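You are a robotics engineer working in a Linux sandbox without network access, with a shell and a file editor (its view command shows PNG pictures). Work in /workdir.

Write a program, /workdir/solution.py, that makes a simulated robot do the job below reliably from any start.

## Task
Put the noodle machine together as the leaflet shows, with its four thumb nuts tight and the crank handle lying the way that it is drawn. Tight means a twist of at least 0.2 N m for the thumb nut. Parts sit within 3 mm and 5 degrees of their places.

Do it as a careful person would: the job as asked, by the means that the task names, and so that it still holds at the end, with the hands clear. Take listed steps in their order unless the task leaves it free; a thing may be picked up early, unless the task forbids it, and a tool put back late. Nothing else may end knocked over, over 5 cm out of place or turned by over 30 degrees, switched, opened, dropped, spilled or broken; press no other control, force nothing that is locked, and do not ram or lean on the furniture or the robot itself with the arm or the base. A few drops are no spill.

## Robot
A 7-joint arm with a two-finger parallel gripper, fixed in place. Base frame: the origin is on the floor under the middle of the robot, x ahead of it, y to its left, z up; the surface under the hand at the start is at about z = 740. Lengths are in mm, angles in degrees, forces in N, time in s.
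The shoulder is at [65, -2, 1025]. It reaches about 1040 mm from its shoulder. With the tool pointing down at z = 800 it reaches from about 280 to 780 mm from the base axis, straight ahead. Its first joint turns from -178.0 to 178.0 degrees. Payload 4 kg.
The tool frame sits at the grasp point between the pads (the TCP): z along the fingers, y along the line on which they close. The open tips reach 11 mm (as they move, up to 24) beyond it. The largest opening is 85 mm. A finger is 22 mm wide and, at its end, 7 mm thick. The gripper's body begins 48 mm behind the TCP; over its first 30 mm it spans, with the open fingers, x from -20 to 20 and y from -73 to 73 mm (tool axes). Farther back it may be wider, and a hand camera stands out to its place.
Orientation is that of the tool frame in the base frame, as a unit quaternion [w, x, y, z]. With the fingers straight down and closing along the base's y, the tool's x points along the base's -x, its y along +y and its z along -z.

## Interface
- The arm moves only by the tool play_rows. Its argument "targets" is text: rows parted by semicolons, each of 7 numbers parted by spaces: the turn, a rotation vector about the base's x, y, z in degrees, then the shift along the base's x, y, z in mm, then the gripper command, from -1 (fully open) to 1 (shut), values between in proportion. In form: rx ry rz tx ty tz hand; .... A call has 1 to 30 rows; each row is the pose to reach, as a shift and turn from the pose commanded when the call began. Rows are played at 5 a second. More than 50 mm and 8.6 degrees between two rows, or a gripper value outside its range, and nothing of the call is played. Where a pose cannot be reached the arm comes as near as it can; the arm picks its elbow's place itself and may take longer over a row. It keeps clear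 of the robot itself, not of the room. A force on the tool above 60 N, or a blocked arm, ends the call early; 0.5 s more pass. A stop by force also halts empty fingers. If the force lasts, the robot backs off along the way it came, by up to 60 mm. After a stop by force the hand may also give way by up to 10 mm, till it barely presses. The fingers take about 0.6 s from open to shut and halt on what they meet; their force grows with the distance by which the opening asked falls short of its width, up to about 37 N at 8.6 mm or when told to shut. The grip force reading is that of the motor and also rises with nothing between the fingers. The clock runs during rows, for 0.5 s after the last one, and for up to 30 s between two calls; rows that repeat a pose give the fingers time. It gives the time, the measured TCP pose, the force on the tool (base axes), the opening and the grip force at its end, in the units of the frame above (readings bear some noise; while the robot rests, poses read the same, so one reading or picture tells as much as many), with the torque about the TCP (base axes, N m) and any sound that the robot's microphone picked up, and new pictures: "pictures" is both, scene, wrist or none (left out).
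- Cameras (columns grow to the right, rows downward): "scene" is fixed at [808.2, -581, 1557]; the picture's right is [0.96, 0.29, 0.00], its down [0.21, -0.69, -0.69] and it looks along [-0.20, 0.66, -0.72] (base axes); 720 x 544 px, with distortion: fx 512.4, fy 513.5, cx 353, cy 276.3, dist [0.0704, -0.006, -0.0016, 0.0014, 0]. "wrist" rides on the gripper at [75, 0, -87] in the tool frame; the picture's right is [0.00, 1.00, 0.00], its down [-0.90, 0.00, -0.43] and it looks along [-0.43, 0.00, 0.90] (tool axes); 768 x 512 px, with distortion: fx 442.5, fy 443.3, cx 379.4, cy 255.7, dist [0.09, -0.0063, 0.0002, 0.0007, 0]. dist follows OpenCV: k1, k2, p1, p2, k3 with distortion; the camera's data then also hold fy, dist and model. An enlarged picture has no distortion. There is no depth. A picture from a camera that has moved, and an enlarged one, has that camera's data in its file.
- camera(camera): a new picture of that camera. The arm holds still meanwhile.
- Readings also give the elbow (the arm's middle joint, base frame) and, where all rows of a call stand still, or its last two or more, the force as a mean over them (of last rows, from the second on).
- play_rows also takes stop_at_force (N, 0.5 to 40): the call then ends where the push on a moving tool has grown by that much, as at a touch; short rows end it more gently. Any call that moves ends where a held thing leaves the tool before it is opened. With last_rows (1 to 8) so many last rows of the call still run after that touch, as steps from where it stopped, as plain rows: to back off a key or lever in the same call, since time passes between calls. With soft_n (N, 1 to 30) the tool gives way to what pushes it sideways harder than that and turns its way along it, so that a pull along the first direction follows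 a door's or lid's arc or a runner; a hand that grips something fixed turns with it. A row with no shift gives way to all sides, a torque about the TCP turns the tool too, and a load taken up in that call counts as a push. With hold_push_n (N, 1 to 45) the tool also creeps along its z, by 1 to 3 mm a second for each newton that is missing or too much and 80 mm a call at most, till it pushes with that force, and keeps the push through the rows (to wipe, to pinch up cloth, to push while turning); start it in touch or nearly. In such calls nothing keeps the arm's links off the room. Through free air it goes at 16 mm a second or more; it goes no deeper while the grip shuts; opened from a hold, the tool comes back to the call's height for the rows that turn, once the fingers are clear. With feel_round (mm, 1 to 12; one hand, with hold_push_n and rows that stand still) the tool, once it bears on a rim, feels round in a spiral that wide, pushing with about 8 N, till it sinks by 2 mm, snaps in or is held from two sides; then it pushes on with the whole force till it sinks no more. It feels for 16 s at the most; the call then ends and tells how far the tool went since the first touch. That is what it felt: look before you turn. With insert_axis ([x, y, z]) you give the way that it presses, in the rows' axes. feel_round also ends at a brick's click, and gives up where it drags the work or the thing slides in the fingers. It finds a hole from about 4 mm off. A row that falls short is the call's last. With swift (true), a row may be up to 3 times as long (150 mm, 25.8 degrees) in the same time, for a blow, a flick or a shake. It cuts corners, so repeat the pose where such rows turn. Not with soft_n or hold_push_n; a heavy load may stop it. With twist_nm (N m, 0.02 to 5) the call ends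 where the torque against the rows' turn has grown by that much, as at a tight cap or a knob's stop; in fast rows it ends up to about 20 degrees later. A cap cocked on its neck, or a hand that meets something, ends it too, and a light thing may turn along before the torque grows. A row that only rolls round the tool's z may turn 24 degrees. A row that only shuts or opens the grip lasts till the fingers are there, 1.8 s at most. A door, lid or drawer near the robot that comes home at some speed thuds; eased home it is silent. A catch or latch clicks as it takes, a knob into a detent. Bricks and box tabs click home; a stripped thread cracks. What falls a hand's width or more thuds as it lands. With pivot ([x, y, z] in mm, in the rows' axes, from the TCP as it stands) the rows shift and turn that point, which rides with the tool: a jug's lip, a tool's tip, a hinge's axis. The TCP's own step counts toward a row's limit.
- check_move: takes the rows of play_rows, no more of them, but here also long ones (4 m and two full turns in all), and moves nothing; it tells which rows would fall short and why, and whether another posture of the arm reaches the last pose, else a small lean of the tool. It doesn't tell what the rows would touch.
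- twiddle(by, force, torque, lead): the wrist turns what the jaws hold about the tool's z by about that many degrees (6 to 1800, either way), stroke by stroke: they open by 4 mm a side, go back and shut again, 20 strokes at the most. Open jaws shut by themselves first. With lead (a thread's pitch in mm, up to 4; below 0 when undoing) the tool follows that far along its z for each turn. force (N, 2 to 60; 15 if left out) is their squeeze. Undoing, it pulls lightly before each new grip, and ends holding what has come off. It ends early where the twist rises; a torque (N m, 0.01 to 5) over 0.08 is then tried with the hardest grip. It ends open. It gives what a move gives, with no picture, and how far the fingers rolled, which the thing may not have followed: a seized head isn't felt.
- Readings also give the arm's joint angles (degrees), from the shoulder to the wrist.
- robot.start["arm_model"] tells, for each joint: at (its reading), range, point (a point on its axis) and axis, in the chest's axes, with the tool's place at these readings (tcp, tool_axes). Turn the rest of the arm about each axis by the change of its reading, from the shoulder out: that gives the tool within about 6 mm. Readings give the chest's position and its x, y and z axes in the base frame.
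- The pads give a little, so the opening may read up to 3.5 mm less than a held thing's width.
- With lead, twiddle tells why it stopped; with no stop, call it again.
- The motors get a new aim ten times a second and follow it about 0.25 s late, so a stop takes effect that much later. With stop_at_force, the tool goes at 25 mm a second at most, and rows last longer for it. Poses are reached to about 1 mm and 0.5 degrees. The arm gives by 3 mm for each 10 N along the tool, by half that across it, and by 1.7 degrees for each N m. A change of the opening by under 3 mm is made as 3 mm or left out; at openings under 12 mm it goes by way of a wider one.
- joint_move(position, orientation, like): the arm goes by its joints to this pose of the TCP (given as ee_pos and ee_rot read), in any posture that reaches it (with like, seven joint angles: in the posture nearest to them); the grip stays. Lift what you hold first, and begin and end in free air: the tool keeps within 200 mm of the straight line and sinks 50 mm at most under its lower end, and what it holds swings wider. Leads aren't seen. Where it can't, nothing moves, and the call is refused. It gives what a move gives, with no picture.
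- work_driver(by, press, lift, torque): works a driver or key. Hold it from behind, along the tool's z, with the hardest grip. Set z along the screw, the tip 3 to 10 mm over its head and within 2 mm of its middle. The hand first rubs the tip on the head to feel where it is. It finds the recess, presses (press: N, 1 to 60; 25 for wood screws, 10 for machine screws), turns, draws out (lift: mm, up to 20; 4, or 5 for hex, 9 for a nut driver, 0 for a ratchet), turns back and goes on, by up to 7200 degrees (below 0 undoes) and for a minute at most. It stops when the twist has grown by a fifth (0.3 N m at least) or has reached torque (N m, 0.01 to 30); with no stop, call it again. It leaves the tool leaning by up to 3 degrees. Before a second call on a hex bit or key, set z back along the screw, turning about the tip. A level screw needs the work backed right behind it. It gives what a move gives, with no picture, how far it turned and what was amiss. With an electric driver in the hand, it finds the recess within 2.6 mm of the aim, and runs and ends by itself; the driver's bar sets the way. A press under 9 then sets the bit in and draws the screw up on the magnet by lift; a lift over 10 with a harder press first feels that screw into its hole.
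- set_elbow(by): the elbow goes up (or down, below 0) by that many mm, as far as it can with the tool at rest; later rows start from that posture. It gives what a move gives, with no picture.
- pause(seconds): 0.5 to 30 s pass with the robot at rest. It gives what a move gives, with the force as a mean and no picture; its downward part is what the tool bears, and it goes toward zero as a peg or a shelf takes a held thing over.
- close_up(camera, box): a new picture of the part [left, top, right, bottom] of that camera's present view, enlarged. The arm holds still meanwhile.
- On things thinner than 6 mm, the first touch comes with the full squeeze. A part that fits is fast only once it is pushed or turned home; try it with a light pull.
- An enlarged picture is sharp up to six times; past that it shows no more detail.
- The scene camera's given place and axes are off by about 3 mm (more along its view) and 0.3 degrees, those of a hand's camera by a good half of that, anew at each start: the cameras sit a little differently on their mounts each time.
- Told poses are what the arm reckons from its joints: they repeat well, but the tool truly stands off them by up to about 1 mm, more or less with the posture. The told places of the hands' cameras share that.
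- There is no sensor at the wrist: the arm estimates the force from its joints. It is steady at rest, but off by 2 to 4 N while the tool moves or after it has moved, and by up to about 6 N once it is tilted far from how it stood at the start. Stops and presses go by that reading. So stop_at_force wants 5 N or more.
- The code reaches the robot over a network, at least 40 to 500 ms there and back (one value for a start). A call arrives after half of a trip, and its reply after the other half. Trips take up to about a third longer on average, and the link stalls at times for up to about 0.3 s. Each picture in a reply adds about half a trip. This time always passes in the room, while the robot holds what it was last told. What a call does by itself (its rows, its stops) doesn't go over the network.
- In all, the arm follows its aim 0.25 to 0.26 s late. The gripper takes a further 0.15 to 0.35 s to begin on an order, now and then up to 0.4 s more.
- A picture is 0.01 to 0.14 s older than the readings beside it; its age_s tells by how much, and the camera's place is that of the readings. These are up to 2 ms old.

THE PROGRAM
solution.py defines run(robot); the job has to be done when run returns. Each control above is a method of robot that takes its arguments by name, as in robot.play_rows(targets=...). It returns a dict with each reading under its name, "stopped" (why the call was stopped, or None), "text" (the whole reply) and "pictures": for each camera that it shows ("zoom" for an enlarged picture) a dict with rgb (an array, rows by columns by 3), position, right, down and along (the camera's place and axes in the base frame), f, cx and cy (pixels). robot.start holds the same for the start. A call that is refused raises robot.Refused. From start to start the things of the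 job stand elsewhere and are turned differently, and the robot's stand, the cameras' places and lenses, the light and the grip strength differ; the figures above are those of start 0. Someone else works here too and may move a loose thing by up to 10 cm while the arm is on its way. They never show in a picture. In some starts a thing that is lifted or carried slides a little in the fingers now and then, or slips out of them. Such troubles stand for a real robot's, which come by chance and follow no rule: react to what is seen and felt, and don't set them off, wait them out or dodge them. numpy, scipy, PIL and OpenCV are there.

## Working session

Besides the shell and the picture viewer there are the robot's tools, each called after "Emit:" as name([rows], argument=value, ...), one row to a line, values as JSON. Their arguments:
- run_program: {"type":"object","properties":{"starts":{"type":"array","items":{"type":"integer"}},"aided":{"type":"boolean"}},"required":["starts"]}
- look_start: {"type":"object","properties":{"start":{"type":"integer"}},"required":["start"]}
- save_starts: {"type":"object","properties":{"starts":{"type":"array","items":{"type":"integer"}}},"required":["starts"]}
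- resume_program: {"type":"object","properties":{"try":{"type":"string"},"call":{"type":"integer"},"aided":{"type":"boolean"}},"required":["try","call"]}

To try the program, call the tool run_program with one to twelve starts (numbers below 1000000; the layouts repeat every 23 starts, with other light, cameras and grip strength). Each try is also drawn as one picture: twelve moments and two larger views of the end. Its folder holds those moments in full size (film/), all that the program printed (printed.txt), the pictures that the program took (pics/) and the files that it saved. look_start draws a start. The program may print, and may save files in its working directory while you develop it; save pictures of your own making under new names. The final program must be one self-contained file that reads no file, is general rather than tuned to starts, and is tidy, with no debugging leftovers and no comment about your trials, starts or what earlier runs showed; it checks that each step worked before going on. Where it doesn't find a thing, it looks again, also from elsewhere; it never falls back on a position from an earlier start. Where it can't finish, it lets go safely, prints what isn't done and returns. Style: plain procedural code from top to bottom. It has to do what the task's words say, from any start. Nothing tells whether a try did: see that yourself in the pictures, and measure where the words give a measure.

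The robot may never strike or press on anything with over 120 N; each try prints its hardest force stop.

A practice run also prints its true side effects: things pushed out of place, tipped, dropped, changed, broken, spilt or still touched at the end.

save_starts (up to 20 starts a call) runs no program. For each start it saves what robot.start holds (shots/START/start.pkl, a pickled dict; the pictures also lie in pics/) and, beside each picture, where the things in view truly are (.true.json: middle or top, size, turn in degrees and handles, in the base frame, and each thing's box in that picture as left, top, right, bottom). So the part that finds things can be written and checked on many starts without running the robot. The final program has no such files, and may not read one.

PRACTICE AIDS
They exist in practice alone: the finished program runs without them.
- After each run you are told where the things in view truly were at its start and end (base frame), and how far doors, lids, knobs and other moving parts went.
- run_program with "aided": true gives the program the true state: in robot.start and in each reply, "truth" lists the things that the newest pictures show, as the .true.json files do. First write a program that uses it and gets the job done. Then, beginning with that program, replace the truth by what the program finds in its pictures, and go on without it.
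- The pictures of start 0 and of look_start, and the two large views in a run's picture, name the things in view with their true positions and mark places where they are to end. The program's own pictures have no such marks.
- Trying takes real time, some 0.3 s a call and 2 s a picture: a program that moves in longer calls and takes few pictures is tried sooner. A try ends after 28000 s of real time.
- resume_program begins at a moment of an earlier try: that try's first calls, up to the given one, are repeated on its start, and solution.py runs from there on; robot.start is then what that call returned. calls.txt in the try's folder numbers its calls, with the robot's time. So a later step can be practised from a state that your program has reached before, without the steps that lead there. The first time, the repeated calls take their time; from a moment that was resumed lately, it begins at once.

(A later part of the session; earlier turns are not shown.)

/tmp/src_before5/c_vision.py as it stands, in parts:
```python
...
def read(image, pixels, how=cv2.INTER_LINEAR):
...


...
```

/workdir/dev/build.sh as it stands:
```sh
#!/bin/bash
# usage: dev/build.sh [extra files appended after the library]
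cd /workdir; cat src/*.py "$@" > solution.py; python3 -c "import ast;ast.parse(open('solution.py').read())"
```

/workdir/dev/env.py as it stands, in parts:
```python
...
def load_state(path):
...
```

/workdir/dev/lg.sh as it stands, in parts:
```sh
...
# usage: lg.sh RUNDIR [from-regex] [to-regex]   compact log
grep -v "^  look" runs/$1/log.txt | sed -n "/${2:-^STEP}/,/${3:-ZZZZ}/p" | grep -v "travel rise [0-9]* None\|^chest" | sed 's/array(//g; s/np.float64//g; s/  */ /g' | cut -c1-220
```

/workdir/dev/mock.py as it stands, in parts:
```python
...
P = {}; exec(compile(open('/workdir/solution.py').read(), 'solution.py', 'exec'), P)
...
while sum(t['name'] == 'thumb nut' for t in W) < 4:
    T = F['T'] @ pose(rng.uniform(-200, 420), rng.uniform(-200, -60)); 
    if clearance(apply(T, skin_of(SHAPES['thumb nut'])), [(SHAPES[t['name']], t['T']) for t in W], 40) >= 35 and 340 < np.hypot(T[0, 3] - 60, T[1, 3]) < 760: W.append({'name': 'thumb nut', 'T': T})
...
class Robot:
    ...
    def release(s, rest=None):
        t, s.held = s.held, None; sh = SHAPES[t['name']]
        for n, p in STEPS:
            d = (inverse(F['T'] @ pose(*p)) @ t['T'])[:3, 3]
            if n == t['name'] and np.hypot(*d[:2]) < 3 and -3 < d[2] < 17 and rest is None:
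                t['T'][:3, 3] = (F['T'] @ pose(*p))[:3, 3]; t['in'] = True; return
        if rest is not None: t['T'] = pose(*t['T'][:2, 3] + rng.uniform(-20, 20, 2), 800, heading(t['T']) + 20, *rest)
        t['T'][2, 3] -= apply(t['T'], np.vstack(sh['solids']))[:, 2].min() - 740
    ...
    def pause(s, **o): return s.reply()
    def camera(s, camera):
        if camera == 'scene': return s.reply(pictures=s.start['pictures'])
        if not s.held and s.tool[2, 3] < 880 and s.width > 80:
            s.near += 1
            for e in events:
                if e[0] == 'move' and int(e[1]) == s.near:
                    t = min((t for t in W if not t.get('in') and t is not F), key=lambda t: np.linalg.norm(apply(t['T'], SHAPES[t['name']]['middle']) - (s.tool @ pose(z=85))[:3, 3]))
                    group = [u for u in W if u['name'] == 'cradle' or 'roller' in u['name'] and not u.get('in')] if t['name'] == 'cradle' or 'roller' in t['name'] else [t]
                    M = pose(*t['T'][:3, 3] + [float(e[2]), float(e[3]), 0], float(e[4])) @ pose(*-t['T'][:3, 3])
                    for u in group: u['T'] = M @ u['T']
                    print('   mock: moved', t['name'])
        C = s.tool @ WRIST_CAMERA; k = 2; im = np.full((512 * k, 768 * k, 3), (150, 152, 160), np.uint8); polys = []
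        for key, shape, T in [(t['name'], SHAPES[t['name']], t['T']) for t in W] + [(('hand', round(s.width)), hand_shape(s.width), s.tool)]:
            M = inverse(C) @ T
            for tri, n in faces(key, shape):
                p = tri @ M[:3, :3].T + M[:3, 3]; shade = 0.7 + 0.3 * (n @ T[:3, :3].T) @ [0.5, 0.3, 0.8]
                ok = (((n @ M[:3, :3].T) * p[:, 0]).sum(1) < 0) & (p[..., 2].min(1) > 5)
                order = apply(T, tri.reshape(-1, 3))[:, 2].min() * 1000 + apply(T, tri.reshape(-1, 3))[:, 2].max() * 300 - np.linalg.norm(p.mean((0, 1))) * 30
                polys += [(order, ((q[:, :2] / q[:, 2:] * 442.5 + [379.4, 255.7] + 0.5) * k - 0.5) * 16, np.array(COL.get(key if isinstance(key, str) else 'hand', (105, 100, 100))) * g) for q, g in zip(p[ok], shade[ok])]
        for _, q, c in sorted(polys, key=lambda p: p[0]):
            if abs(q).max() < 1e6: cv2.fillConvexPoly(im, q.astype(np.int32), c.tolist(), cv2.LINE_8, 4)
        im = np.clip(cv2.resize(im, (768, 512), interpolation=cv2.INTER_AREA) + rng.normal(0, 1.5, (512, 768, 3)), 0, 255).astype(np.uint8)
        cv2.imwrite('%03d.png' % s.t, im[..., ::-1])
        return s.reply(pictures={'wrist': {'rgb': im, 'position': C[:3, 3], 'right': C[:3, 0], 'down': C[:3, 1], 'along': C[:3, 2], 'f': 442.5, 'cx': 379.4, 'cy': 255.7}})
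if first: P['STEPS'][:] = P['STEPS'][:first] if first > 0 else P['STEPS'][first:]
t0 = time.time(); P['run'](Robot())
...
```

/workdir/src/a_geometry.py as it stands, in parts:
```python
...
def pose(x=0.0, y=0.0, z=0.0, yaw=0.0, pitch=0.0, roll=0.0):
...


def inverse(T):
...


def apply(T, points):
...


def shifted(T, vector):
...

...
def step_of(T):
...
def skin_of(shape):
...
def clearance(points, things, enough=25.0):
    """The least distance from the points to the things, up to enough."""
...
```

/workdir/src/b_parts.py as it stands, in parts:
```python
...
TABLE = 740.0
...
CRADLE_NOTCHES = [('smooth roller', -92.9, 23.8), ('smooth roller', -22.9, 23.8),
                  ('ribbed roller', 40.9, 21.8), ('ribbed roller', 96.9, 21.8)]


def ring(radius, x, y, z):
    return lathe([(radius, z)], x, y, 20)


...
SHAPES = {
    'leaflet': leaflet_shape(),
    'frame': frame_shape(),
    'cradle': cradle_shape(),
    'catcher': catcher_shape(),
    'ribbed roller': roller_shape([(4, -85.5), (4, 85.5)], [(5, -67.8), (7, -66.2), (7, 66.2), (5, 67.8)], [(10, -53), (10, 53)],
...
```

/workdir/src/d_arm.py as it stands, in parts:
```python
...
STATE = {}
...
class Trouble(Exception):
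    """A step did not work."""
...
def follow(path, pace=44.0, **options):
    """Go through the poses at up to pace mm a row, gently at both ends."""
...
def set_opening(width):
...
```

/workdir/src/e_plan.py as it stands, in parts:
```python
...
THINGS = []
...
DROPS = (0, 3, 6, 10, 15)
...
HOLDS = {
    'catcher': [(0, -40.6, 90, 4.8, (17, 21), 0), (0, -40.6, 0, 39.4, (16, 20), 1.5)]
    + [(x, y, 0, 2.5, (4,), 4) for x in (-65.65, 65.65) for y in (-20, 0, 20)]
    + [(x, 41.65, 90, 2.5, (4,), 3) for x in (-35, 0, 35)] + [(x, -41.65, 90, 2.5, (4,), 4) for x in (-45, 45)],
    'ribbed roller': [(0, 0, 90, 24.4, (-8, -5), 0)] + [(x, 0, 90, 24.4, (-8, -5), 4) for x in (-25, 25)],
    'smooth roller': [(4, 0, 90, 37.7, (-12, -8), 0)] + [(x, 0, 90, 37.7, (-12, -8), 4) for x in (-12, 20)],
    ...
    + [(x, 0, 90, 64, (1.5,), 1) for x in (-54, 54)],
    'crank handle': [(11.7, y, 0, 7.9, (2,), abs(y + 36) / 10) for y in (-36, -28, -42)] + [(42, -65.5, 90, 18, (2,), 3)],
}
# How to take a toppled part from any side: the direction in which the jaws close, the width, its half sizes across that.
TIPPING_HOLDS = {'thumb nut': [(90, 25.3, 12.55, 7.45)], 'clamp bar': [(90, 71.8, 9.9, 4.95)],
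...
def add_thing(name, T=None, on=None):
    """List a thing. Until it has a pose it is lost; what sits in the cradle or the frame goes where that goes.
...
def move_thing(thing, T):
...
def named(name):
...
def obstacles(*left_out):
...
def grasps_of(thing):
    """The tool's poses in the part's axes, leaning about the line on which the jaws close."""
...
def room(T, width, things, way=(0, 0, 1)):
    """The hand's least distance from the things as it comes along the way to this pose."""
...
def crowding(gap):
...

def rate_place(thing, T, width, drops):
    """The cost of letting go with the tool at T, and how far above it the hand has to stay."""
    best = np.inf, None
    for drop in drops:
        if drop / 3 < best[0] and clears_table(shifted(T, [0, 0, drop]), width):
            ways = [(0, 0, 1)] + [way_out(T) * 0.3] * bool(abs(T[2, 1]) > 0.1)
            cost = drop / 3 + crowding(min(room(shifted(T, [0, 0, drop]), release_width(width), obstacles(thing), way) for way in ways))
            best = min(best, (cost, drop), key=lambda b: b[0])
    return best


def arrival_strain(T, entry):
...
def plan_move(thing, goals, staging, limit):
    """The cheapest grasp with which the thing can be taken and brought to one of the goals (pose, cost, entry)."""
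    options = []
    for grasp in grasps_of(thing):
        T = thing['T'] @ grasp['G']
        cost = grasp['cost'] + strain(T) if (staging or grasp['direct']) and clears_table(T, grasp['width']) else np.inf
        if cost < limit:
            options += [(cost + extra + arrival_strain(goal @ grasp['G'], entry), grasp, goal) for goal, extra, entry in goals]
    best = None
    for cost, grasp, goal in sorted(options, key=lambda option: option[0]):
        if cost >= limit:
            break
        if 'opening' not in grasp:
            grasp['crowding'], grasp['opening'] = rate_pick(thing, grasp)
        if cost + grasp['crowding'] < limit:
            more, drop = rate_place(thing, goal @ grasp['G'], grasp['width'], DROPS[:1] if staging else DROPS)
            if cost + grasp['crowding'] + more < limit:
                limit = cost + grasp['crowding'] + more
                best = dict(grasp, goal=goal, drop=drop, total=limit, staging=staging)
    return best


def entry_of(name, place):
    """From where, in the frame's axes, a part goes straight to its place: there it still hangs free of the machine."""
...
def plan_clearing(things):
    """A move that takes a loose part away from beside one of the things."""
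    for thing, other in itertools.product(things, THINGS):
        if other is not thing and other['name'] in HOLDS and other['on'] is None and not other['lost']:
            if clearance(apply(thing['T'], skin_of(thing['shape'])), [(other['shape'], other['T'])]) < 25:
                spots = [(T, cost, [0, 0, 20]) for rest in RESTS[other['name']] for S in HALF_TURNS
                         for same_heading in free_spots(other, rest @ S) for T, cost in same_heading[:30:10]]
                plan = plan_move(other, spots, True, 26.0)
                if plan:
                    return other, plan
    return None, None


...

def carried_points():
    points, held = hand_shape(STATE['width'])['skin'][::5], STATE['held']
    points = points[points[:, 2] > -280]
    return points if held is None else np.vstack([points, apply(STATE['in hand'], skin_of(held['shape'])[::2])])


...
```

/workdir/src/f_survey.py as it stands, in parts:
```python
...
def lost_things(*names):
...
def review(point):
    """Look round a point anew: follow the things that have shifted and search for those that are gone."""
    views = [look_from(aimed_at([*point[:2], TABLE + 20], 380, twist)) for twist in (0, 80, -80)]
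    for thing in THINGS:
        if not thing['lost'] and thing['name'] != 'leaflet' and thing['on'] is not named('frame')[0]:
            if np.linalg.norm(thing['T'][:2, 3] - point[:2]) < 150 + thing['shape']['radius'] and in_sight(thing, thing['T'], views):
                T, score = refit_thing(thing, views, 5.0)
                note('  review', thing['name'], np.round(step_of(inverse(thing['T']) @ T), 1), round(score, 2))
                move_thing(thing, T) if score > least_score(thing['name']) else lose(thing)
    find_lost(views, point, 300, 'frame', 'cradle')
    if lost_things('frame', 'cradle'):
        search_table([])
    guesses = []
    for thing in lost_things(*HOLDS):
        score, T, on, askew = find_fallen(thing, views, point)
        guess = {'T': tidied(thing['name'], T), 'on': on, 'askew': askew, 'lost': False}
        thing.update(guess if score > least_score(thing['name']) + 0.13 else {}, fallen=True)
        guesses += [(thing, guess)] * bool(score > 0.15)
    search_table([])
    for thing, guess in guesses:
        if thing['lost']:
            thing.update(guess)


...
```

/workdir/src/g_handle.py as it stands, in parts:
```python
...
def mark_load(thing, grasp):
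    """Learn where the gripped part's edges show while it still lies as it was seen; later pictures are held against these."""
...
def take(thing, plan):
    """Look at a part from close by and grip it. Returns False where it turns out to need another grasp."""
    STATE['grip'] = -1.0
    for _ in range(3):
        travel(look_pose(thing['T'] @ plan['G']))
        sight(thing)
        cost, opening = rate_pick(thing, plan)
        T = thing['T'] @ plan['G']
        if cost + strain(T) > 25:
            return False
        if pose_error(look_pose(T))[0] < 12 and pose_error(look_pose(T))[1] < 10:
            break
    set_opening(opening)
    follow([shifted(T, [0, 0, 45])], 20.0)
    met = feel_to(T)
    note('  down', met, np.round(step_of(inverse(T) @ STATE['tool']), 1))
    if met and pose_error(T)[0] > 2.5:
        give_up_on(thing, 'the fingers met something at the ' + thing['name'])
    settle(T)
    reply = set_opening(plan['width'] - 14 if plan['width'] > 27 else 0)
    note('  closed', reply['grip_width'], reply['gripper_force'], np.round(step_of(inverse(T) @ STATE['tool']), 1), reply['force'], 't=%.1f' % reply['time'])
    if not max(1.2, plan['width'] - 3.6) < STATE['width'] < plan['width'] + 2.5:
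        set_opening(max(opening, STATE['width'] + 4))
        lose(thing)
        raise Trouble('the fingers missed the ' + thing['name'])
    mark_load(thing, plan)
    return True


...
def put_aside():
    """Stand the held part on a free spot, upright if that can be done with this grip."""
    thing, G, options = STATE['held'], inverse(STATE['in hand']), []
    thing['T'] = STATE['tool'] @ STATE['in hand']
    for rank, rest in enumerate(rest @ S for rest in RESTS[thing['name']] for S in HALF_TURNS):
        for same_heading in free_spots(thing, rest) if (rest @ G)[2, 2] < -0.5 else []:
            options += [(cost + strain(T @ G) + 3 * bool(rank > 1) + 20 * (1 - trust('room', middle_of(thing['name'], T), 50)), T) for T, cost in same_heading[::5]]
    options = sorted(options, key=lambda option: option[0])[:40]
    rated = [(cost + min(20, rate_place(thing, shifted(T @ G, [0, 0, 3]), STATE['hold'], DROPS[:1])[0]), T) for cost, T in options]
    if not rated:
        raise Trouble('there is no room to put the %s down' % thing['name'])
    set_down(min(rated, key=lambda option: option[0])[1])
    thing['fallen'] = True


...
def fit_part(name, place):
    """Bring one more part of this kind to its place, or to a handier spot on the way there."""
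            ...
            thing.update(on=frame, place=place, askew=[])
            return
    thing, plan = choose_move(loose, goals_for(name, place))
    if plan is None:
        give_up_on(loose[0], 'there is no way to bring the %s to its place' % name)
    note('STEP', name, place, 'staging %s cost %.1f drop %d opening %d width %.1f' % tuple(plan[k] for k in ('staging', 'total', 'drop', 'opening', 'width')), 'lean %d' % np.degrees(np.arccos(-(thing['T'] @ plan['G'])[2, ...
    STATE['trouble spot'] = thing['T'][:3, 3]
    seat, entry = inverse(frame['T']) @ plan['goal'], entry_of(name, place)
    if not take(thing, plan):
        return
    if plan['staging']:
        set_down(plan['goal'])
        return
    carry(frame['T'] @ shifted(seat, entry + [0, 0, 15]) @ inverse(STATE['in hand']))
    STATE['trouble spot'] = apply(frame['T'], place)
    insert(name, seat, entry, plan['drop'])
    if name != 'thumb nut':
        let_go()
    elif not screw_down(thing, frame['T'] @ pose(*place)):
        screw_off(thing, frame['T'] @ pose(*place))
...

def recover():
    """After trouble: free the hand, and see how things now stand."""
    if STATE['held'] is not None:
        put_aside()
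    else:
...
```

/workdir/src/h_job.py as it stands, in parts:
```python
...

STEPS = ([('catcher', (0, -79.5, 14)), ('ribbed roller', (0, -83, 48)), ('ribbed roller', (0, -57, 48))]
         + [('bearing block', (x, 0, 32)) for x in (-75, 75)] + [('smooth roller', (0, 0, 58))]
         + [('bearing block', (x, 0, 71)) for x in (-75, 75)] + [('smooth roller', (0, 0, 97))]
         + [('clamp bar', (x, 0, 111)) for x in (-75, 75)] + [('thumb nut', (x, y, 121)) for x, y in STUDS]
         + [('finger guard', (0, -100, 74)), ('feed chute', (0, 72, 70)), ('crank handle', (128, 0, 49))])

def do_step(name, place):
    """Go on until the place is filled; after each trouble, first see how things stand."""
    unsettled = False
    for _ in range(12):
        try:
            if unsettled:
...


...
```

View /tmp/a.png

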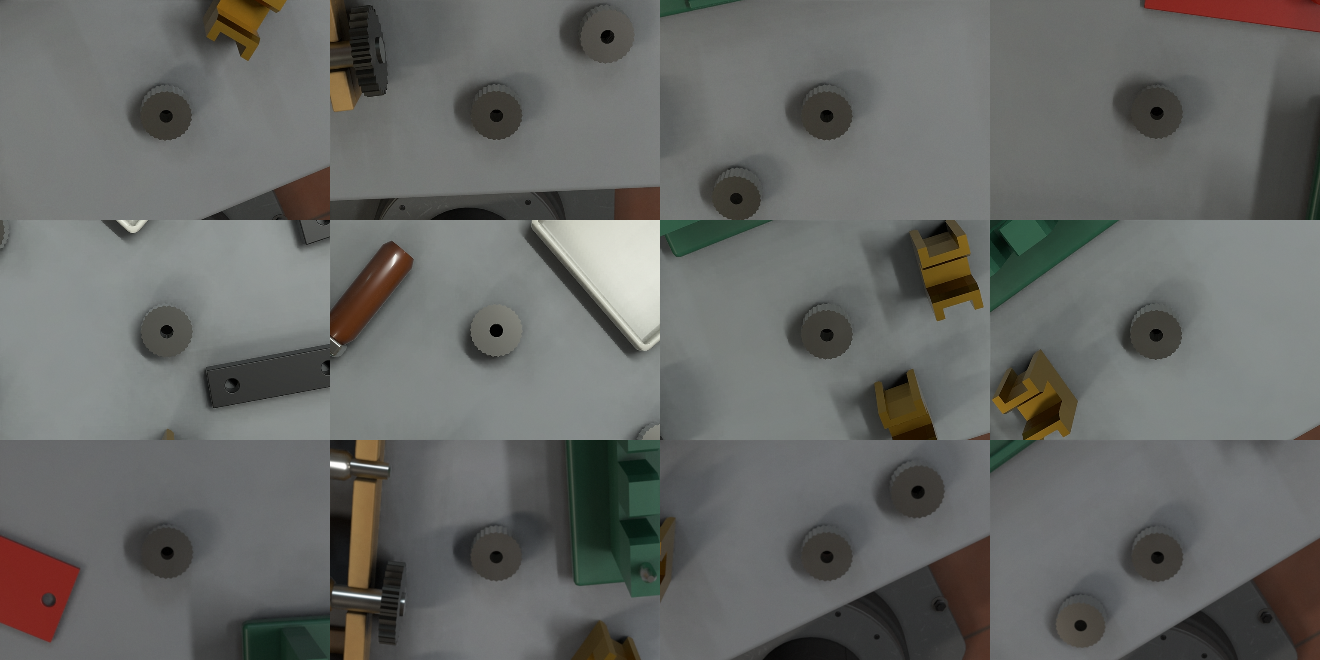

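View /workdir/runs/019_start21/film.png

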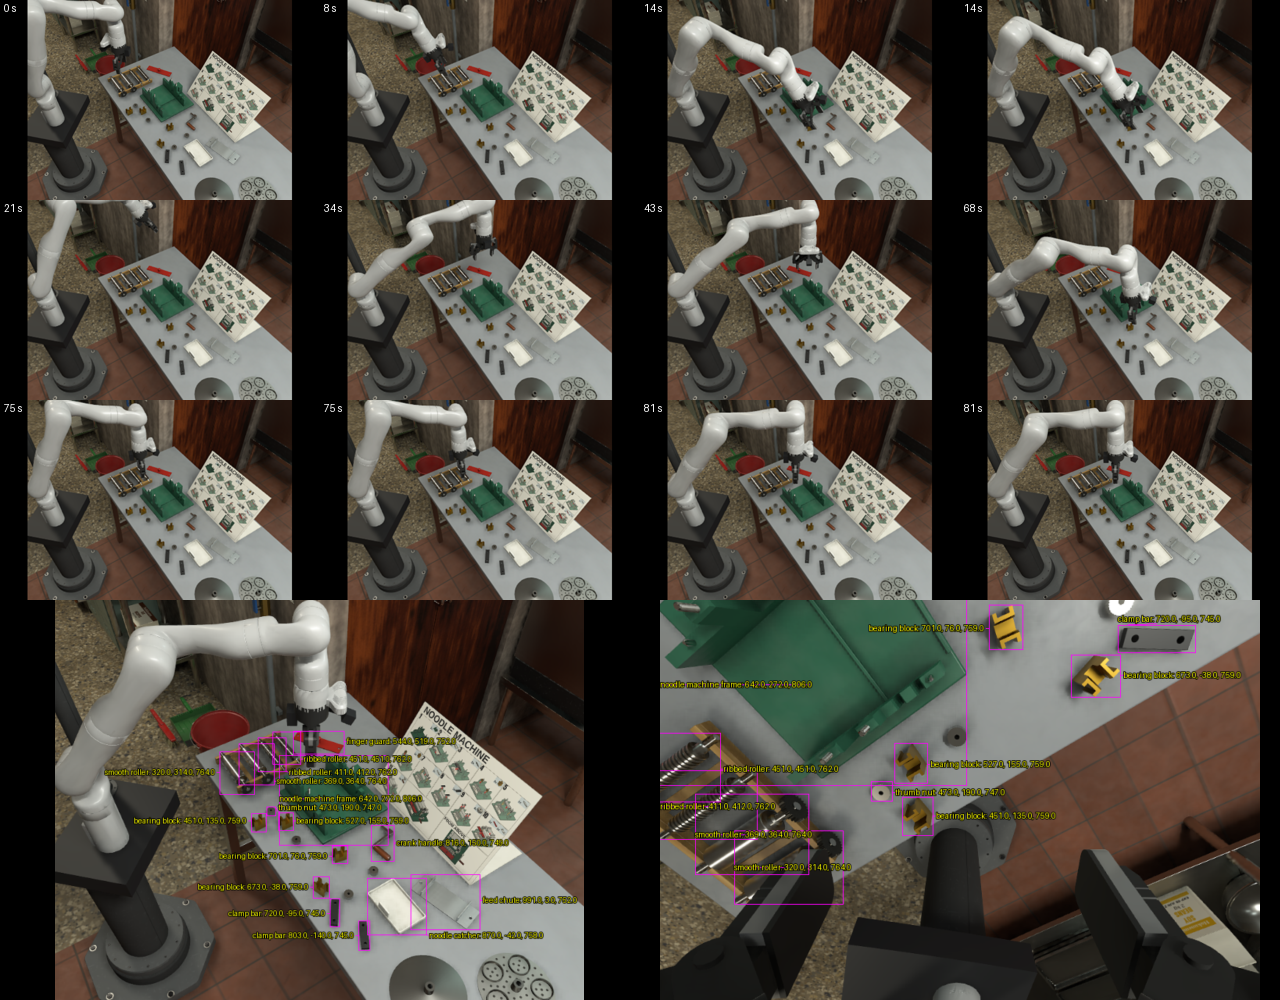

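```bash
cd /workdir && export OMP_NUM_THREADS=1 OPENBLAS_NUM_THREADS=1; cat > /tmp/t.py <<'EOF'
exec(open('/workdir/dev/env.py').read())
def note(*a): pass
load_state('runs/019_start21/state00.pkl')
fr=named('frame')[0]; F0=fr['T'].copy(); sk=skin_of(fr['shape']); print(len(sk))
crank=named('crank handle')[0]; leaf=named('leaflet')[0]
im=np.full((900,1000,3),255,np.uint8)
for sh,T in obstacles()+[(SHAPES['crank handle'],F0@pose(128+31,0,49))]:
    for s in sh['solids']:
        p=apply(T,s); p=p[p[:,2]<TABLE+70] if sh is SHAPES['leaflet'] else p
        if len(p): cv2.polylines(im,[cv2.convexHull(np.c_[p[:,0]-100,650-p[:,1]].astype(np.int32))],True,(0,0,0),1)
cv2.imwrite('/tmp/a.png',im)
M=pose(*fr['shape']['middle'][:2])
for yaw in (-24,-16,-8,0,8,16,24):
    for dx,dy in ((-44,0),(-30,0),(-31,31),(-31,-31),(-20,0),(-40,18),(-40,-18),(0,40)):
        F=F0@M@pose(dx,dy,0,yaw)@inverse(M)
        gap=clearance(apply(F,sk),obstacles(fr)); gap2=clearance(apply(F,sk),[(t['shape'],t['T']) for t in THINGS if t['name'] in ('cradle','leaflet')])
        c=clearance(apply(F@pose(128+31,0,49),skin_of(SHAPES['crank handle'])),[(leaf['shape'],leaf['T'])],60)
        if gap2>2 and c>3:
            fr['T']=F; was=crank['T']
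            best=np.inf
            for g in grasps_of(crank):
                T=F@pose(128,0,49)@g['G']; e=F[:3,:3]@[31,0,0]
                cost=g['cost']+arrival_strain(T,e)
                if cost<best: best=min(best,cost+rate_place(crank,T,g['width'],[0])[0]+rate_place(crank,shifted(T,e),g['width'],[0])[0]); 
                if cost==best: bg=(g['width'],round(np.degrees(np.arccos(-T[2,2]*.9999))))
            fr['T']=F0
            print(yaw,dx,dy,'gap all %.0f, cradle/leaflet %.0f, crank-leaflet %.0f, cost %.1f'%(gap,gap2,c,best),bg)
EOF
python3 /tmp/t.py
```

```text
10426
-24 -44 0 gap all -7, cradle/leaflet 25, crank-leaflet 37, cost 3.5 (18, 16)
-24 -30 0 gap all -6, cradle/leaflet 25, crank-leaflet 24, cost 3.6 (18, 24)
-24 -31 -31 gap all -5, cradle/leaflet 25, crank-leaflet 25, cost 3.6 (18, 24)
-24 -20 0 gap all -5, cradle/leaflet 25, crank-leaflet 16, cost 3.6 (18, 24)
-24 -40 18 gap all -7, cradle/leaflet 11, crank-leaflet 33, cost 3.4 (18, 16)
-24 -40 -18 gap all -7, cradle/leaflet 25, crank-leaflet 33, cost 3.6 (18, 24)
-16 -44 0 gap all -9, cradle/leaflet 25, crank-leaflet 22, cost 3.6 (18, 24)
-16 -30 0 gap all -5, cradle/leaflet 25, crank-leaflet 10, cost 3.6 (18, 24)
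-16 -31 31 gap all -8, cradle/leaflet 7, crank-leaflet 12, cost 3.6 (18, 24)
-16 -31 -31 gap all -3, cradle/leaflet 25, crank-leaflet 11, cost 3.6 (18, 24)
-16 -40 18 gap all -10, cradle/leaflet 21, crank-leaflet 19, cost 3.6 (18, 16)
-16 -40 -18 gap all -5, cradle/leaflet 25, crank-leaflet 19, cost 3.6 (18, 24)
-8 -44 0 gap all -9, cradle/leaflet 25, crank-leaflet 11, cost 3.6 (18, 24)
-8 -40 18 gap all -8, cradle/leaflet 25, crank-leaflet 8, cost 3.6 (18, 24)
-8 -40 -18 gap all -5, cradle/leaflet 25, crank-leaflet 8, cost 3.6 (18, 24)
0 -44 0 gap all -8, cradle/leaflet 25, crank-leaflet 4, cost 3.6 (18, 24)
8 -31 31 gap all 1, cradle/leaflet 22, crank-leaflet 14, cost 3.6 (18, 24)
8 -40 18 gap all -4, cradle/leaflet 25, crank-leaflet 5, cost 3.6 (7.9, 8)
8 0 40 gap all 8, cradle/leaflet 8, crank-leaflet 20, cost 4.0 (18, 16)
16 -44 0 gap all -10, cradle/leaflet 25, crank-leaflet 14, cost 3.1 (7.9, 8)
16 -30 0 gap all -5, cradle/leaflet 25, crank-leaflet 10, cost 3.3 (7.9, 8)
16 -31 31 gap all 1, cradle/leaflet 12, crank-leaflet 35, cost 3.2 (7.9, 8)
16 -20 0 gap all 3, cradle/leaflet 14, crank-leaflet 9, cost 3.7 (7.9, 16)
16 -40 18 gap all -5, cradle/leaflet 20, crank-leaflet 27, cost 3.1 (7.9, 8)
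24 -44 0 gap all -7, cradle/leaflet 25, crank-leaflet 33, cost 3.1 (7.9, 1)
24 -30 0 gap all -6, cradle/leaflet 15, crank-leaflet 28, cost 3.1 (7.9, 8)
24 -31 -31 gap all -7, cradle/leaflet 15, crank-leaflet 9, cost 3.1 (7.9, 8)
24 -20 0 gap all -5, cradle/leaflet 6, crank-leaflet 27, cost 3.1 (7.9, 8)
24 -40 18 gap all -8, cradle/leaflet 8, crank-leaflet 45, cost 3.1 (7.9, 1)
24 -40 -18 gap all -7, cradle/leaflet 25, crank-leaflet 19, cost 3.1 (7.9, 1)
```

View /tmp/a.png

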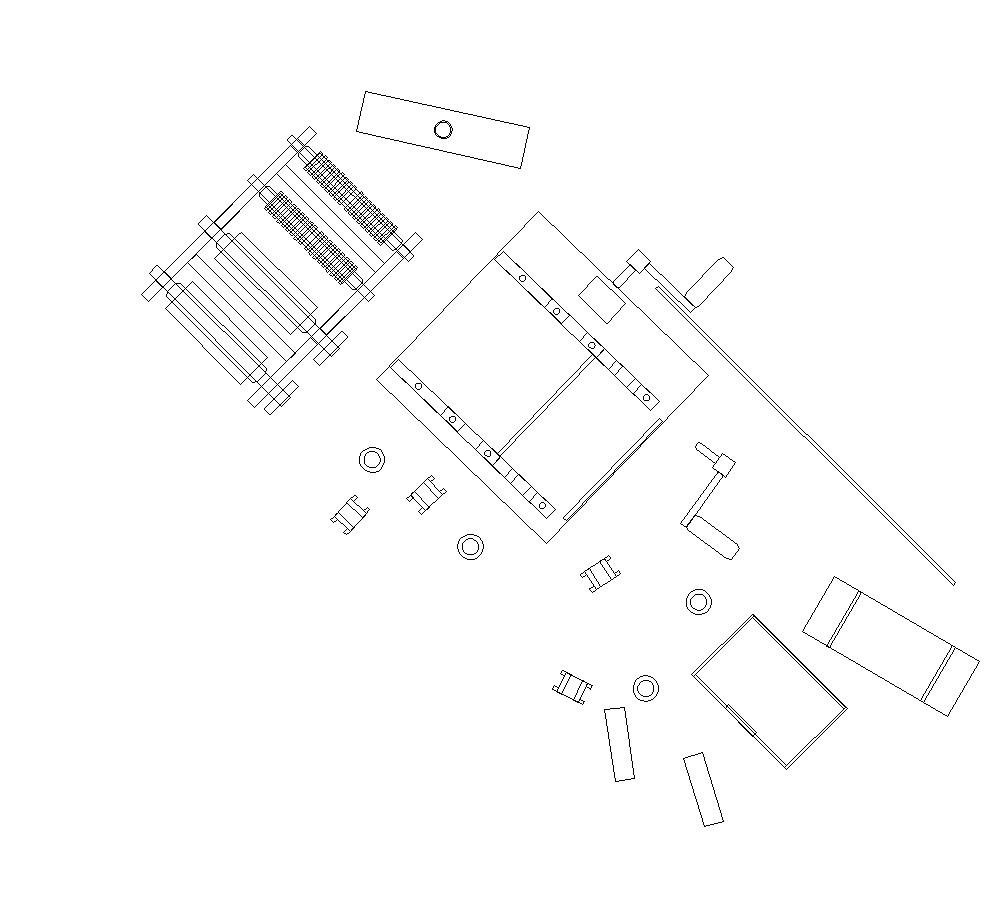

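```bash
cd /workdir && python3 - <<'EOF'
p='src/h_job.py'; s=open(p).read()
a=s.index('STEPS = (['); b=s.index('\n\ndef do_step')
steps=s[a:b]; s=s[:a]+s[b:].lstrip('\n').join(['\n',''])
s=s.replace('''                unsettled = False
            fit_part(name, place)''','''                unsettled = False
            make_room()
            fit_part(name, place)''')
open(p,'w').write(s)
p='src/b_parts.py'; s=open(p).read()
s=s.replace('''

def ring(''','''# The leaflet's steps: each part with its place in the frame's axes.
'''+steps+'''PARTS = {name for name, _ in STEPS}


def ring(''',1)
s=s.replace("('ribbed roller', 96.9, 21.8)]\n# The","('ribbed roller', 96.9, 21.8)]\n# The")
open(p,'w').write(s)

p='src/e_plan.py'; s=open(p).read()
s=s.replace("other['name'] in HOLDS and","other['name'] in PARTS and")
s=s.replace('''(2,), 3)],
}''','''(2,), 3)],
    'frame': [(114.6, 0, 90, 39.6, (50, 58), 0)],
}''')
s=s.replace('''def carried_points():''','''def crank_room(F):
    """How far the crank would stay from the leaflet on its way in, if the frame stood at F."""
    name, place = STEPS[-1]
    points = [apply(F @ pose(*(place + share * entry_of(name, place))), skin_of(SHAPES[name])) for share in (0, 1)]
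    return clearance(np.vstack(points), [(thing['shape'], thing['T']) for thing in named('leaflet')])


def drag_goals(frame):
    """Where a short pull at its gearbox can bring the frame so that the crank gets room. The frame turns as it slides."""
    others = obstacles(frame, *[thing for thing in THINGS if thing['on'] is frame])
    centre, goals = pose(*frame['shape']['middle'][:2]), []
    for length, direction in itertools.product((10, 16, 22, 28, 35, 42), np.radians(np.arange(0, 360, 15))):
        x, y = length * np.cos(direction), length * np.sin(direction)
        F = frame['T'] @ centre @ pose(x, y, 0, 0.68 * y) @ inverse(centre)
        if abs(y) < 30 and crank_room(F) > 14:
            gap = clearance(apply(F, skin_of(frame['shape'])), others)
            goals += [(F, length / 20 + crowding(gap / 3) + crowding(crank_room(F) - 20 + 14 * (crank_room(F) <= 20) * 0), [0, 0, 0])] * bool(gap > 4)
    return goals


def carried_points():''')
s=s.replace("crowding(crank_room(F) - 20 + 14 * (crank_room(F) <= 20) * 0)","crowding(crank_room(F) / 6)")
open(p,'w').write(s)

p='src/f_survey.py'; s=open(p).read()
s=s.replace("lost_things(*HOLDS)","lost_things(*PARTS)")
open(p,'w').write(s)

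p='src/g_handle.py'; s=open(p).read()
s=s.replace('''        raise Trouble('the fingers missed the ' + thing['name'])
    mark_load(thing, plan)
''','''        raise Trouble('the fingers missed the ' + thing['name'])
''')
s=s.replace('''    if not take(thing, plan):
        return
''','''    if not take(thing, plan):
        return
    mark_load(thing, plan)
''')
s=s.replace('''def recover():''','''def make_room():
    """Where the leaflet is in the crank's way, slide the frame a little, as soon as the things round it allow that."""
    frame = named('frame')[0]
    plan = not frame['lost'] and crank_room(frame['T']) < 8 and plan_move(frame, drag_goals(frame), True, 16.0)
    if plan and take(frame, plan):
        reply = follow([plan['goal'] @ inverse(frame['T']) @ STATE['tool']], 4.0, stop_at_force=35)
        note('DRAG', np.round(step_of(inverse(frame['T']) @ plan['goal']), 1), reply['stopped'], reply['force'], reply['wrist_torque'], reply['grip_width'])
        set_opening(plan['opening'])
        move_thing(frame, plan['goal'])
        STATE['trouble spot'] = frame['T'][:3, 3]
        recover()


def recover():''')
open(p,'w').write(s)
EOF
sed -n 1,22p src/b_parts.py; sed -n 1,12p src/h_job.py
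export OMP_NUM_THREADS=1 OPENBLAS_NUM_THREADS=1; cat > /tmp/t.py <<'EOF'
exec(open('/workdir/dev/env.py').read())
def note(*a): pass
load_state('runs/019_start21/state00.pkl')
fr=named('frame')[0]; t=time.time()
print(crank_room(fr['T']))
goals=drag_goals(fr)
for F,c,_ in goals: print(np.round(step_of(inverse(fr['T'])@F),1),round(c,1),round(crank_room(F)),round(clearance(apply(F,skin_of(fr['shape'])),obstacles(fr))))
p=plan_move(fr,goals,True,16.); print(p and {k:np.round(v,1) for k,v in p.items() if k not in('G','goal')},time.time()-t)
import pickle
for s,W in pickle.load(open('dev/worlds.pkl','rb')).items():
    THINGS.clear()
    for n,T in W: add_thing(n,T)
    print(s,len(named('leaflet')),round(crank_room(named('frame')[0]['T'])),end='; ')
EOF
python3 /tmp/t.py
```

```text
# ---------------------------------------------------------------- the parts, each standing on z = 0

TABLE = 740.0
STUDS = [(x, y) for x in (-75, 75) for y in (-24.5, 24.5)]
SOCKET = (128, 0, 58)
SOCKET_END = np.array([0, 0, 9.0])
CRADLE_NOTCHES = [('smooth roller', -92.9, 23.8), ('smooth roller', -22.9, 23.8),
                  ('ribbed roller', 40.9, 21.8), ('ribbed roller', 96.9, 21.8)]
# The leaflet's steps: each part with its place in the frame's axes.
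STEPS = ([('catcher', (0, -79.5, 14)), ('ribbed roller', (0, -83, 48)), ('ribbed roller', (0, -57, 48))]
         + [('bearing block', (x, 0, 32)) for x in (-75, 75)] + [('smooth roller', (0, 0, 58))]
         + [('bearing block', (x, 0, 71)) for x in (-75, 75)] + [('smooth roller', (0, 0, 97))]
         + [('clamp bar', (x, 0, 111)) for x in (-75, 75)] + [('thumb nut', (x, y, 121)) for x, y in STUDS]
         + [('finger guard', (0, -100, 74)), ('feed chute', (0, 72, 70)), ('crank handle', (128, 0, 49))])
PARTS = {name for name, _ in STEPS}


def ring(radius, x, y, z):
    return lathe([(radius, z)], x, y, 20)



# ---------------------------------------------------------------- the job


def do_step(name, place):
    """Go on until the place is filled; after each trouble, first see how things stand."""
    unsettled = False
    for _ in range(12):
        try:
            if unsettled:
                recover()
-1.1678331025640523
[-7.9 16.5  0.   0.   0.  14.5] 4.0 19 4
[-16.4  18.8   0.    0.    0.   16.5] 1.8 25 9
[-21.9  15.4   0.    0.    0.   13.5] 2.6 17 8Traceback (most recent call last):
  File "/tmp/t.py", line 8, in <module>
    p=plan_move(fr,goals,True,16.); print(p and {k:np.round(v,1) for k,v in p.items() if k not in('G','goal')},time.time()-t)
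                                                   ~~~~~~~~^^^^^
    return _wrapfunc(a, 'round', decimals=decimals, out=out)
    return _wrapit(obj, method, *args, **kwds)
    result = getattr(arr, method)(*args, **kwds)
numpy._core._exceptions._UFuncOutputCastingError: Cannot cast ufunc 'multiply' output from dtype('float64') to dtype('bool') with casting rule 'same_kind'
```

```bash
cd /workdir && export OMP_NUM_THREADS=1 OPENBLAS_NUM_THREADS=1; sed -i "s/if k not in('G','goal')/if k in('total','opening','cost')/" /tmp/t.py; python3 /tmp/t.py; python3 - <<'EOF'
p='/workdir/dev/mock.py'; s=open(p).read()
s=s.replace('''    def camera(s, camera):''','''    def close_up(s, camera, box):
        p = s.camera(camera)['pictures']['wrist']; l, t, r, b = box; k = 768 / (r - l)
        p.update(rgb=cv2.resize(p['rgb'][t:b, l:r], None, fx=k, fy=k, interpolation=cv2.INTER_CUBIC), f=p['f'] * k, cx=(p['cx'] - l + .5) * k - .5, cy=(p['cy'] - t + .5) * k - .5)
        return s.reply(pictures={'zoom': p})
    def camera(s, camera):''')
s=s.replace("if first: P['STEPS'][:] = P['STEPS'][:first] if first > 0 else P['STEPS'][first:]","if first: P['STEPS'][:] = P['STEPS'][:first] + P['STEPS'][-1:] if first > 0 else P['STEPS'][first:]")
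s=s.replace("            if n == t['name'] and np.hypot","            if n == t['name'] and np.hypot")
open(p,'w').write(s)
EOF
dev/build.sh; timeout 500 python3 dev/mock.py 21 1; grep -v "  look" /tmp/mock21/log.txt | sed 's/array(//g; s/np.float64//g; s/  */ /g' | cut -c1-160 | sed -n '/closely/,$p' | head -50
```

```text
-1.1678331025640523
[-7.9 16.5  0.   0.   0.  14.5] 4.0 19 4
[-16.4  18.8   0.    0.    0.   16.5] 1.8 25 9
[-21.9  15.4   0.    0.    0.   13.5] 2.6 17 8
{'cost': np.float64(0.1), 'opening': np.float64(49.6), 'total': np.float64(1.9)} 0.6465561389923096
0 1 25; 1 1 25; 2 1 25; 3 1 25; 4 1 25; 5 1 25; 6 1 25; 7 1 25; 8 1 25; 9 1 25; 10 1 25; 11 1 25; 12 1 25; 13 1 25; 14 1 25; 15 1 25; 16 1 25; 17 1 25; 18 1 25; 19 1 25; 20 1 25; 21 1 -1; 22 1 25; 
```

```bash
cd /workdir && export OMP_NUM_THREADS=1 OPENBLAS_NUM_THREADS=1; ls -la /tmp/mock21/ | head; cat /tmp/mock21/log.txt | head; dev/build.sh; echo built; (time timeout 500 python3 dev/mock.py 21 1) 2>&1 | tail -20
```

```text
total 8
drwxr-xr-x  2 agent agent 4096 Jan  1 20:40 .
drwxrwxrwt 16 root  root  4096 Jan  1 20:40 ..
-rw-r--r--  1 agent agent    0 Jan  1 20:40 log.txt
built

real	8m20.009s
user	8m14.249s
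sys	0m0.582s
```

```bash
cd /workdir && export OMP_NUM_THREADS=1 OPENBLAS_NUM_THREADS=1; sed -i "s/T = F\['T'\] @ pose(rng.uniform(-200, 420), rng.uniform(-200, -60)); /T = pose(*F['T'][:3, 3], -45) @ pose(rng.uniform(-200, 420), rng.uniform(-200, -60))/" dev/mock.py; (time timeout 300 python3 dev/mock.py 21 1) 2>&1 | tail -20;  grep -v "  look" /tmp/mock21/log.txt | sed 's/array(//g; s/np.float64//g; s/  */ /g' | cut -c1-160 | sed -n '/closely/,$p' | head -50
```

```text
The noodle machine is put together.
mock 21 placed 2 of 2 45s

real	0m47.271s
user	0m42.897s
sys	0m0.867s
 closely thumb nut [761. 22. 747.] 1.0 wide 0.56 zoom 0.48 (512, 768, 3) (1770.0, 1770.0, 387.0999999999999, 472.29999999999995)
 closely thumb nut [619. 63. 747.] 1.0 wide 0.59 zoom 0.47 (512, 768, 3) (1770.0, 1770.0, 387.0999999999999, 472.29999999999995)
 closely thumb nut [473. 190. 747.] 1.0 wide 0.59 zoom 0.47 (512, 768, 3) (1770.0, 1770.0, 387.0999999999999, 472.29999999999995)
 closely thumb nut [532. 74. 747.] 1.0 wide 0.59 zoom 0.47 (512, 768, 3) (1770.0, 1770.0, 387.0999999999999, 472.29999999999995)
 rival [0.1 0.1 0. ] [-0. 0. 1.] 0.46
 sight frame [ 0.1 -0. 0. 0. 0. -0. ] 0.46
 down False [ 0. 0. 0. -0. 0. 0.]
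 closed 40.097500000000004 0 [ 0. 0. 0. -0. 0. 0.] [0, 0, 0] t=41.0
DRAG [-13.2 14.9 -0. -0. -0. 13. ] None [0, 0, 0] [0, 0, 0] 40.097500000000004
 review frame [-0.1 -0. 0. -0. -0. 0. ] 0.5
 review cradle [-0. 0.1 0.1 -0. 0. -0. ] 0.68
 review bearing block [ 0. -0.1 0. -0. -0. -0. ] 0.5
 review thumb nut [-0.1 0.1 0. -0. 0. 0.3] 0.63
STEP catcher (0, -79.5, 14) staging False cost 0.6 drop 0 opening 24 width 4.8 lean 24 [870. -42. 740.] [0. 0. 1.] -> [ 0. -0. 1.] t=50
 rival [ 0.3 -0.3 0.1] [-0. 0. 1.] 0.66
 sight catcher [ 0.4 -0. 0.1 0. 0. 0. ] 0.66
 down False [-0. -0. -0. 0. 0. -0.]
 closed 4.820000000000004 0 [-0. -0. -0. 0. 0. -0.] [0, 0, 0] t=57.0
 gripped [-0. -0. -0. 0. -0. 0.] 0.69
 marks 372 of 462
 low route: 20 steps, rise 0, heights [59, 68, 76, 77, 80, 116, 167]
 load [([ 0. , 0. , 0.1, 0. , 0. , -0. ]), 0.89), ([ 0. , 0. , 0.1, 0. , 0. , -0. ]), 0.89)]
 frame [ 0.13 -0.07 -0.08 -0. 0. 0.02] 0.61
 load [([ 0.1, 0. , 0.1, 0. , -0. , 0. ]), 0.81), ([0.1, 0. , 0.1, 0.1, 0. , 0. ]), 0.82)]
 frame [-0.15 -0.14 0.14 -0. -0. 0.06] 0.59
 placed False [ 0. -0. -1.5] [0, 0, 0]
 frame [ 0.1 0.09 0.02 -0. 0. -0.07] 0.54
 check [-0.1 -0. 0.4 0. -0. 0. ] 0.62 misfit 0.12
STEP crank handle (128, 0, 49) staging True cost 7.6 drop 0 opening 27 width 7.9 lean 16 [817. 190. 740.] [ 0. -0. 1.] -> [0. 0. 1.] t=65
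 rival [ 0.1 -0. -0. ] [-0. 0. 1.] 0.68
 sight crank handle [ 0.1 0. -0. 0. 0. 0.1] 0.68
 down False [-0. -0. 0. -0. -0. 0.]
 closed 6.880000000000003 0 [-0. -0. 0. -0. -0. 0.] [0, 0, 0] t=72.0
 gripped [ 0.2 0.1 0. -0. 0. 0. ] 0.7
 marks 218 of 224
 low route: 18 steps, rise 0, heights [42, 45, 48, 48, 56, 53]
 load [([-0., 0., 0., 0., 0., -0.]), 0.81), ([-0. , 0. , 0. , 0. , 0.1, -0. ]), 0.81)]
 set down False [ 0. 0. -2.]
STEP crank handle (128, 0, 49) staging False cost 6.0 drop 3 opening 21 width 7.9 lean 32 [726. -33. 740.] [0. 0. 1.] -> [ 0. -0. 1.] t=79
 rival [0.2 0.3 0. ] [-0. 0. 1.] 0.68
 sight crank handle [-0.3 -0.3 0. 0. 0. 0.1] 0.68
 down False [ 0. 0. -0. 0. 0. -0.]
 closed 6.887499999999999 0 [ 0. 0. -0. 0. 0. -0.] [0, 0, 0] t=86.0
 gripped [ 0. -0.1 0. -0. 0. 0. ] 0.69
 marks 222 of 236
 low route: 31 steps, rise 0, heights [56, 63, 63, 52, 52, 52, 71, 118, 123, 138, 113]
 load [([ 0., 0., -0., -0., 0., -0.]), 0.81), ([ 0. , 0. , -0. , -0. , 0.1, -0. ]), 0.81)]
 frame [-0.13 0.05 -0.05 -0. -0. 0.04] 0.56
 load [([ 0., 0., -0., -0., 0., -0.]), 0.81), ([ 0. , 0. , -0. , -0. , 0.1, -0. ]), 0.81)]
 frame [ 0.02 0.04 0.02 -0. -0. -0.02] 0.63
```

```bash
cd /workdir && export OMP_NUM_THREADS=1 OPENBLAS_NUM_THREADS=1; python3 - <<'EOF'
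p='src/e_plan.py'; s=open(p).read()
s=s.replace('''def rate_place(thing, T, width, drops):
    """The cost of letting go with the tool at T, and how far above it the hand has to stay."""
    best = np.inf, None
    for drop in drops:''','''def rate_place(thing, T, width, staging):
    """The cost of letting go with the tool at T, and how far above it the hand has to stay."""
    best = np.inf, None
    for drop in DROPS[:1] if staging or thing['name'] == 'crank handle' else DROPS:''')
s=s.replace("DROPS[:1] if staging else DROPS)","staging)")
open(p,'w').write(s)
p='src/g_handle.py'; s=open(p).read()
s=s.replace("STATE['hold'], DROPS[:1])","STATE['hold'], True)")
open(p,'w').write(s)
EOF
grep -n "DROPS\|rate_place" src/*.py | cut -c1-170; dev/build.sh; timeout 300 python3 dev/mock.py 21 1; grep STEP /tmp/mock21/log.txt
```

```text
src/e_plan.py:7:DROPS = (0, 3, 6, 10, 15)
src/e_plan.py:154:def rate_place(thing, T, width, staging):
src/e_plan.py:157:    for drop in DROPS[:1] if staging or thing['name'] == 'crank handle' else DROPS:
src/e_plan.py:185:            more, drop = rate_place(thing, goal @ grasp['G'], grasp['width'], staging)
src/e_plan.py:239:            usable += [(cost + rate_place(thing, goal @ grasp['G'], grasp['width'], staging)[0], grasp['G'])
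src/g_handle.py:184:    rated = [(cost + min(20, rate_place(thing, shifted(T @ G, [0, 0, 3]), STATE['hold'], True)[0]), T) for cost, T in options]
The noodle machine is put together.
mock 21 placed 2 of 2 43s
STEP catcher (0, -79.5, 14) staging False cost 0.6 drop 0 opening 24 width 4.8 lean 24 [870. -42. 740.] [0. 0. 1.] -> [ 0. -0.  1.] t=50
STEP crank handle (128, 0, 49) staging True cost 8.8 drop 0 opening 27 width 7.9 lean 16 [817. 190. 740.] [ 0. -0.  1.] -> [0. 0. 1.] t=65
STEP crank handle (128, 0, 49) staging False cost 7.3 drop 0 opening 21 width 7.9 lean 32 [726. -33. 740.] [0. 0. 1.] -> [ 0. -0.  1.] t=79
```

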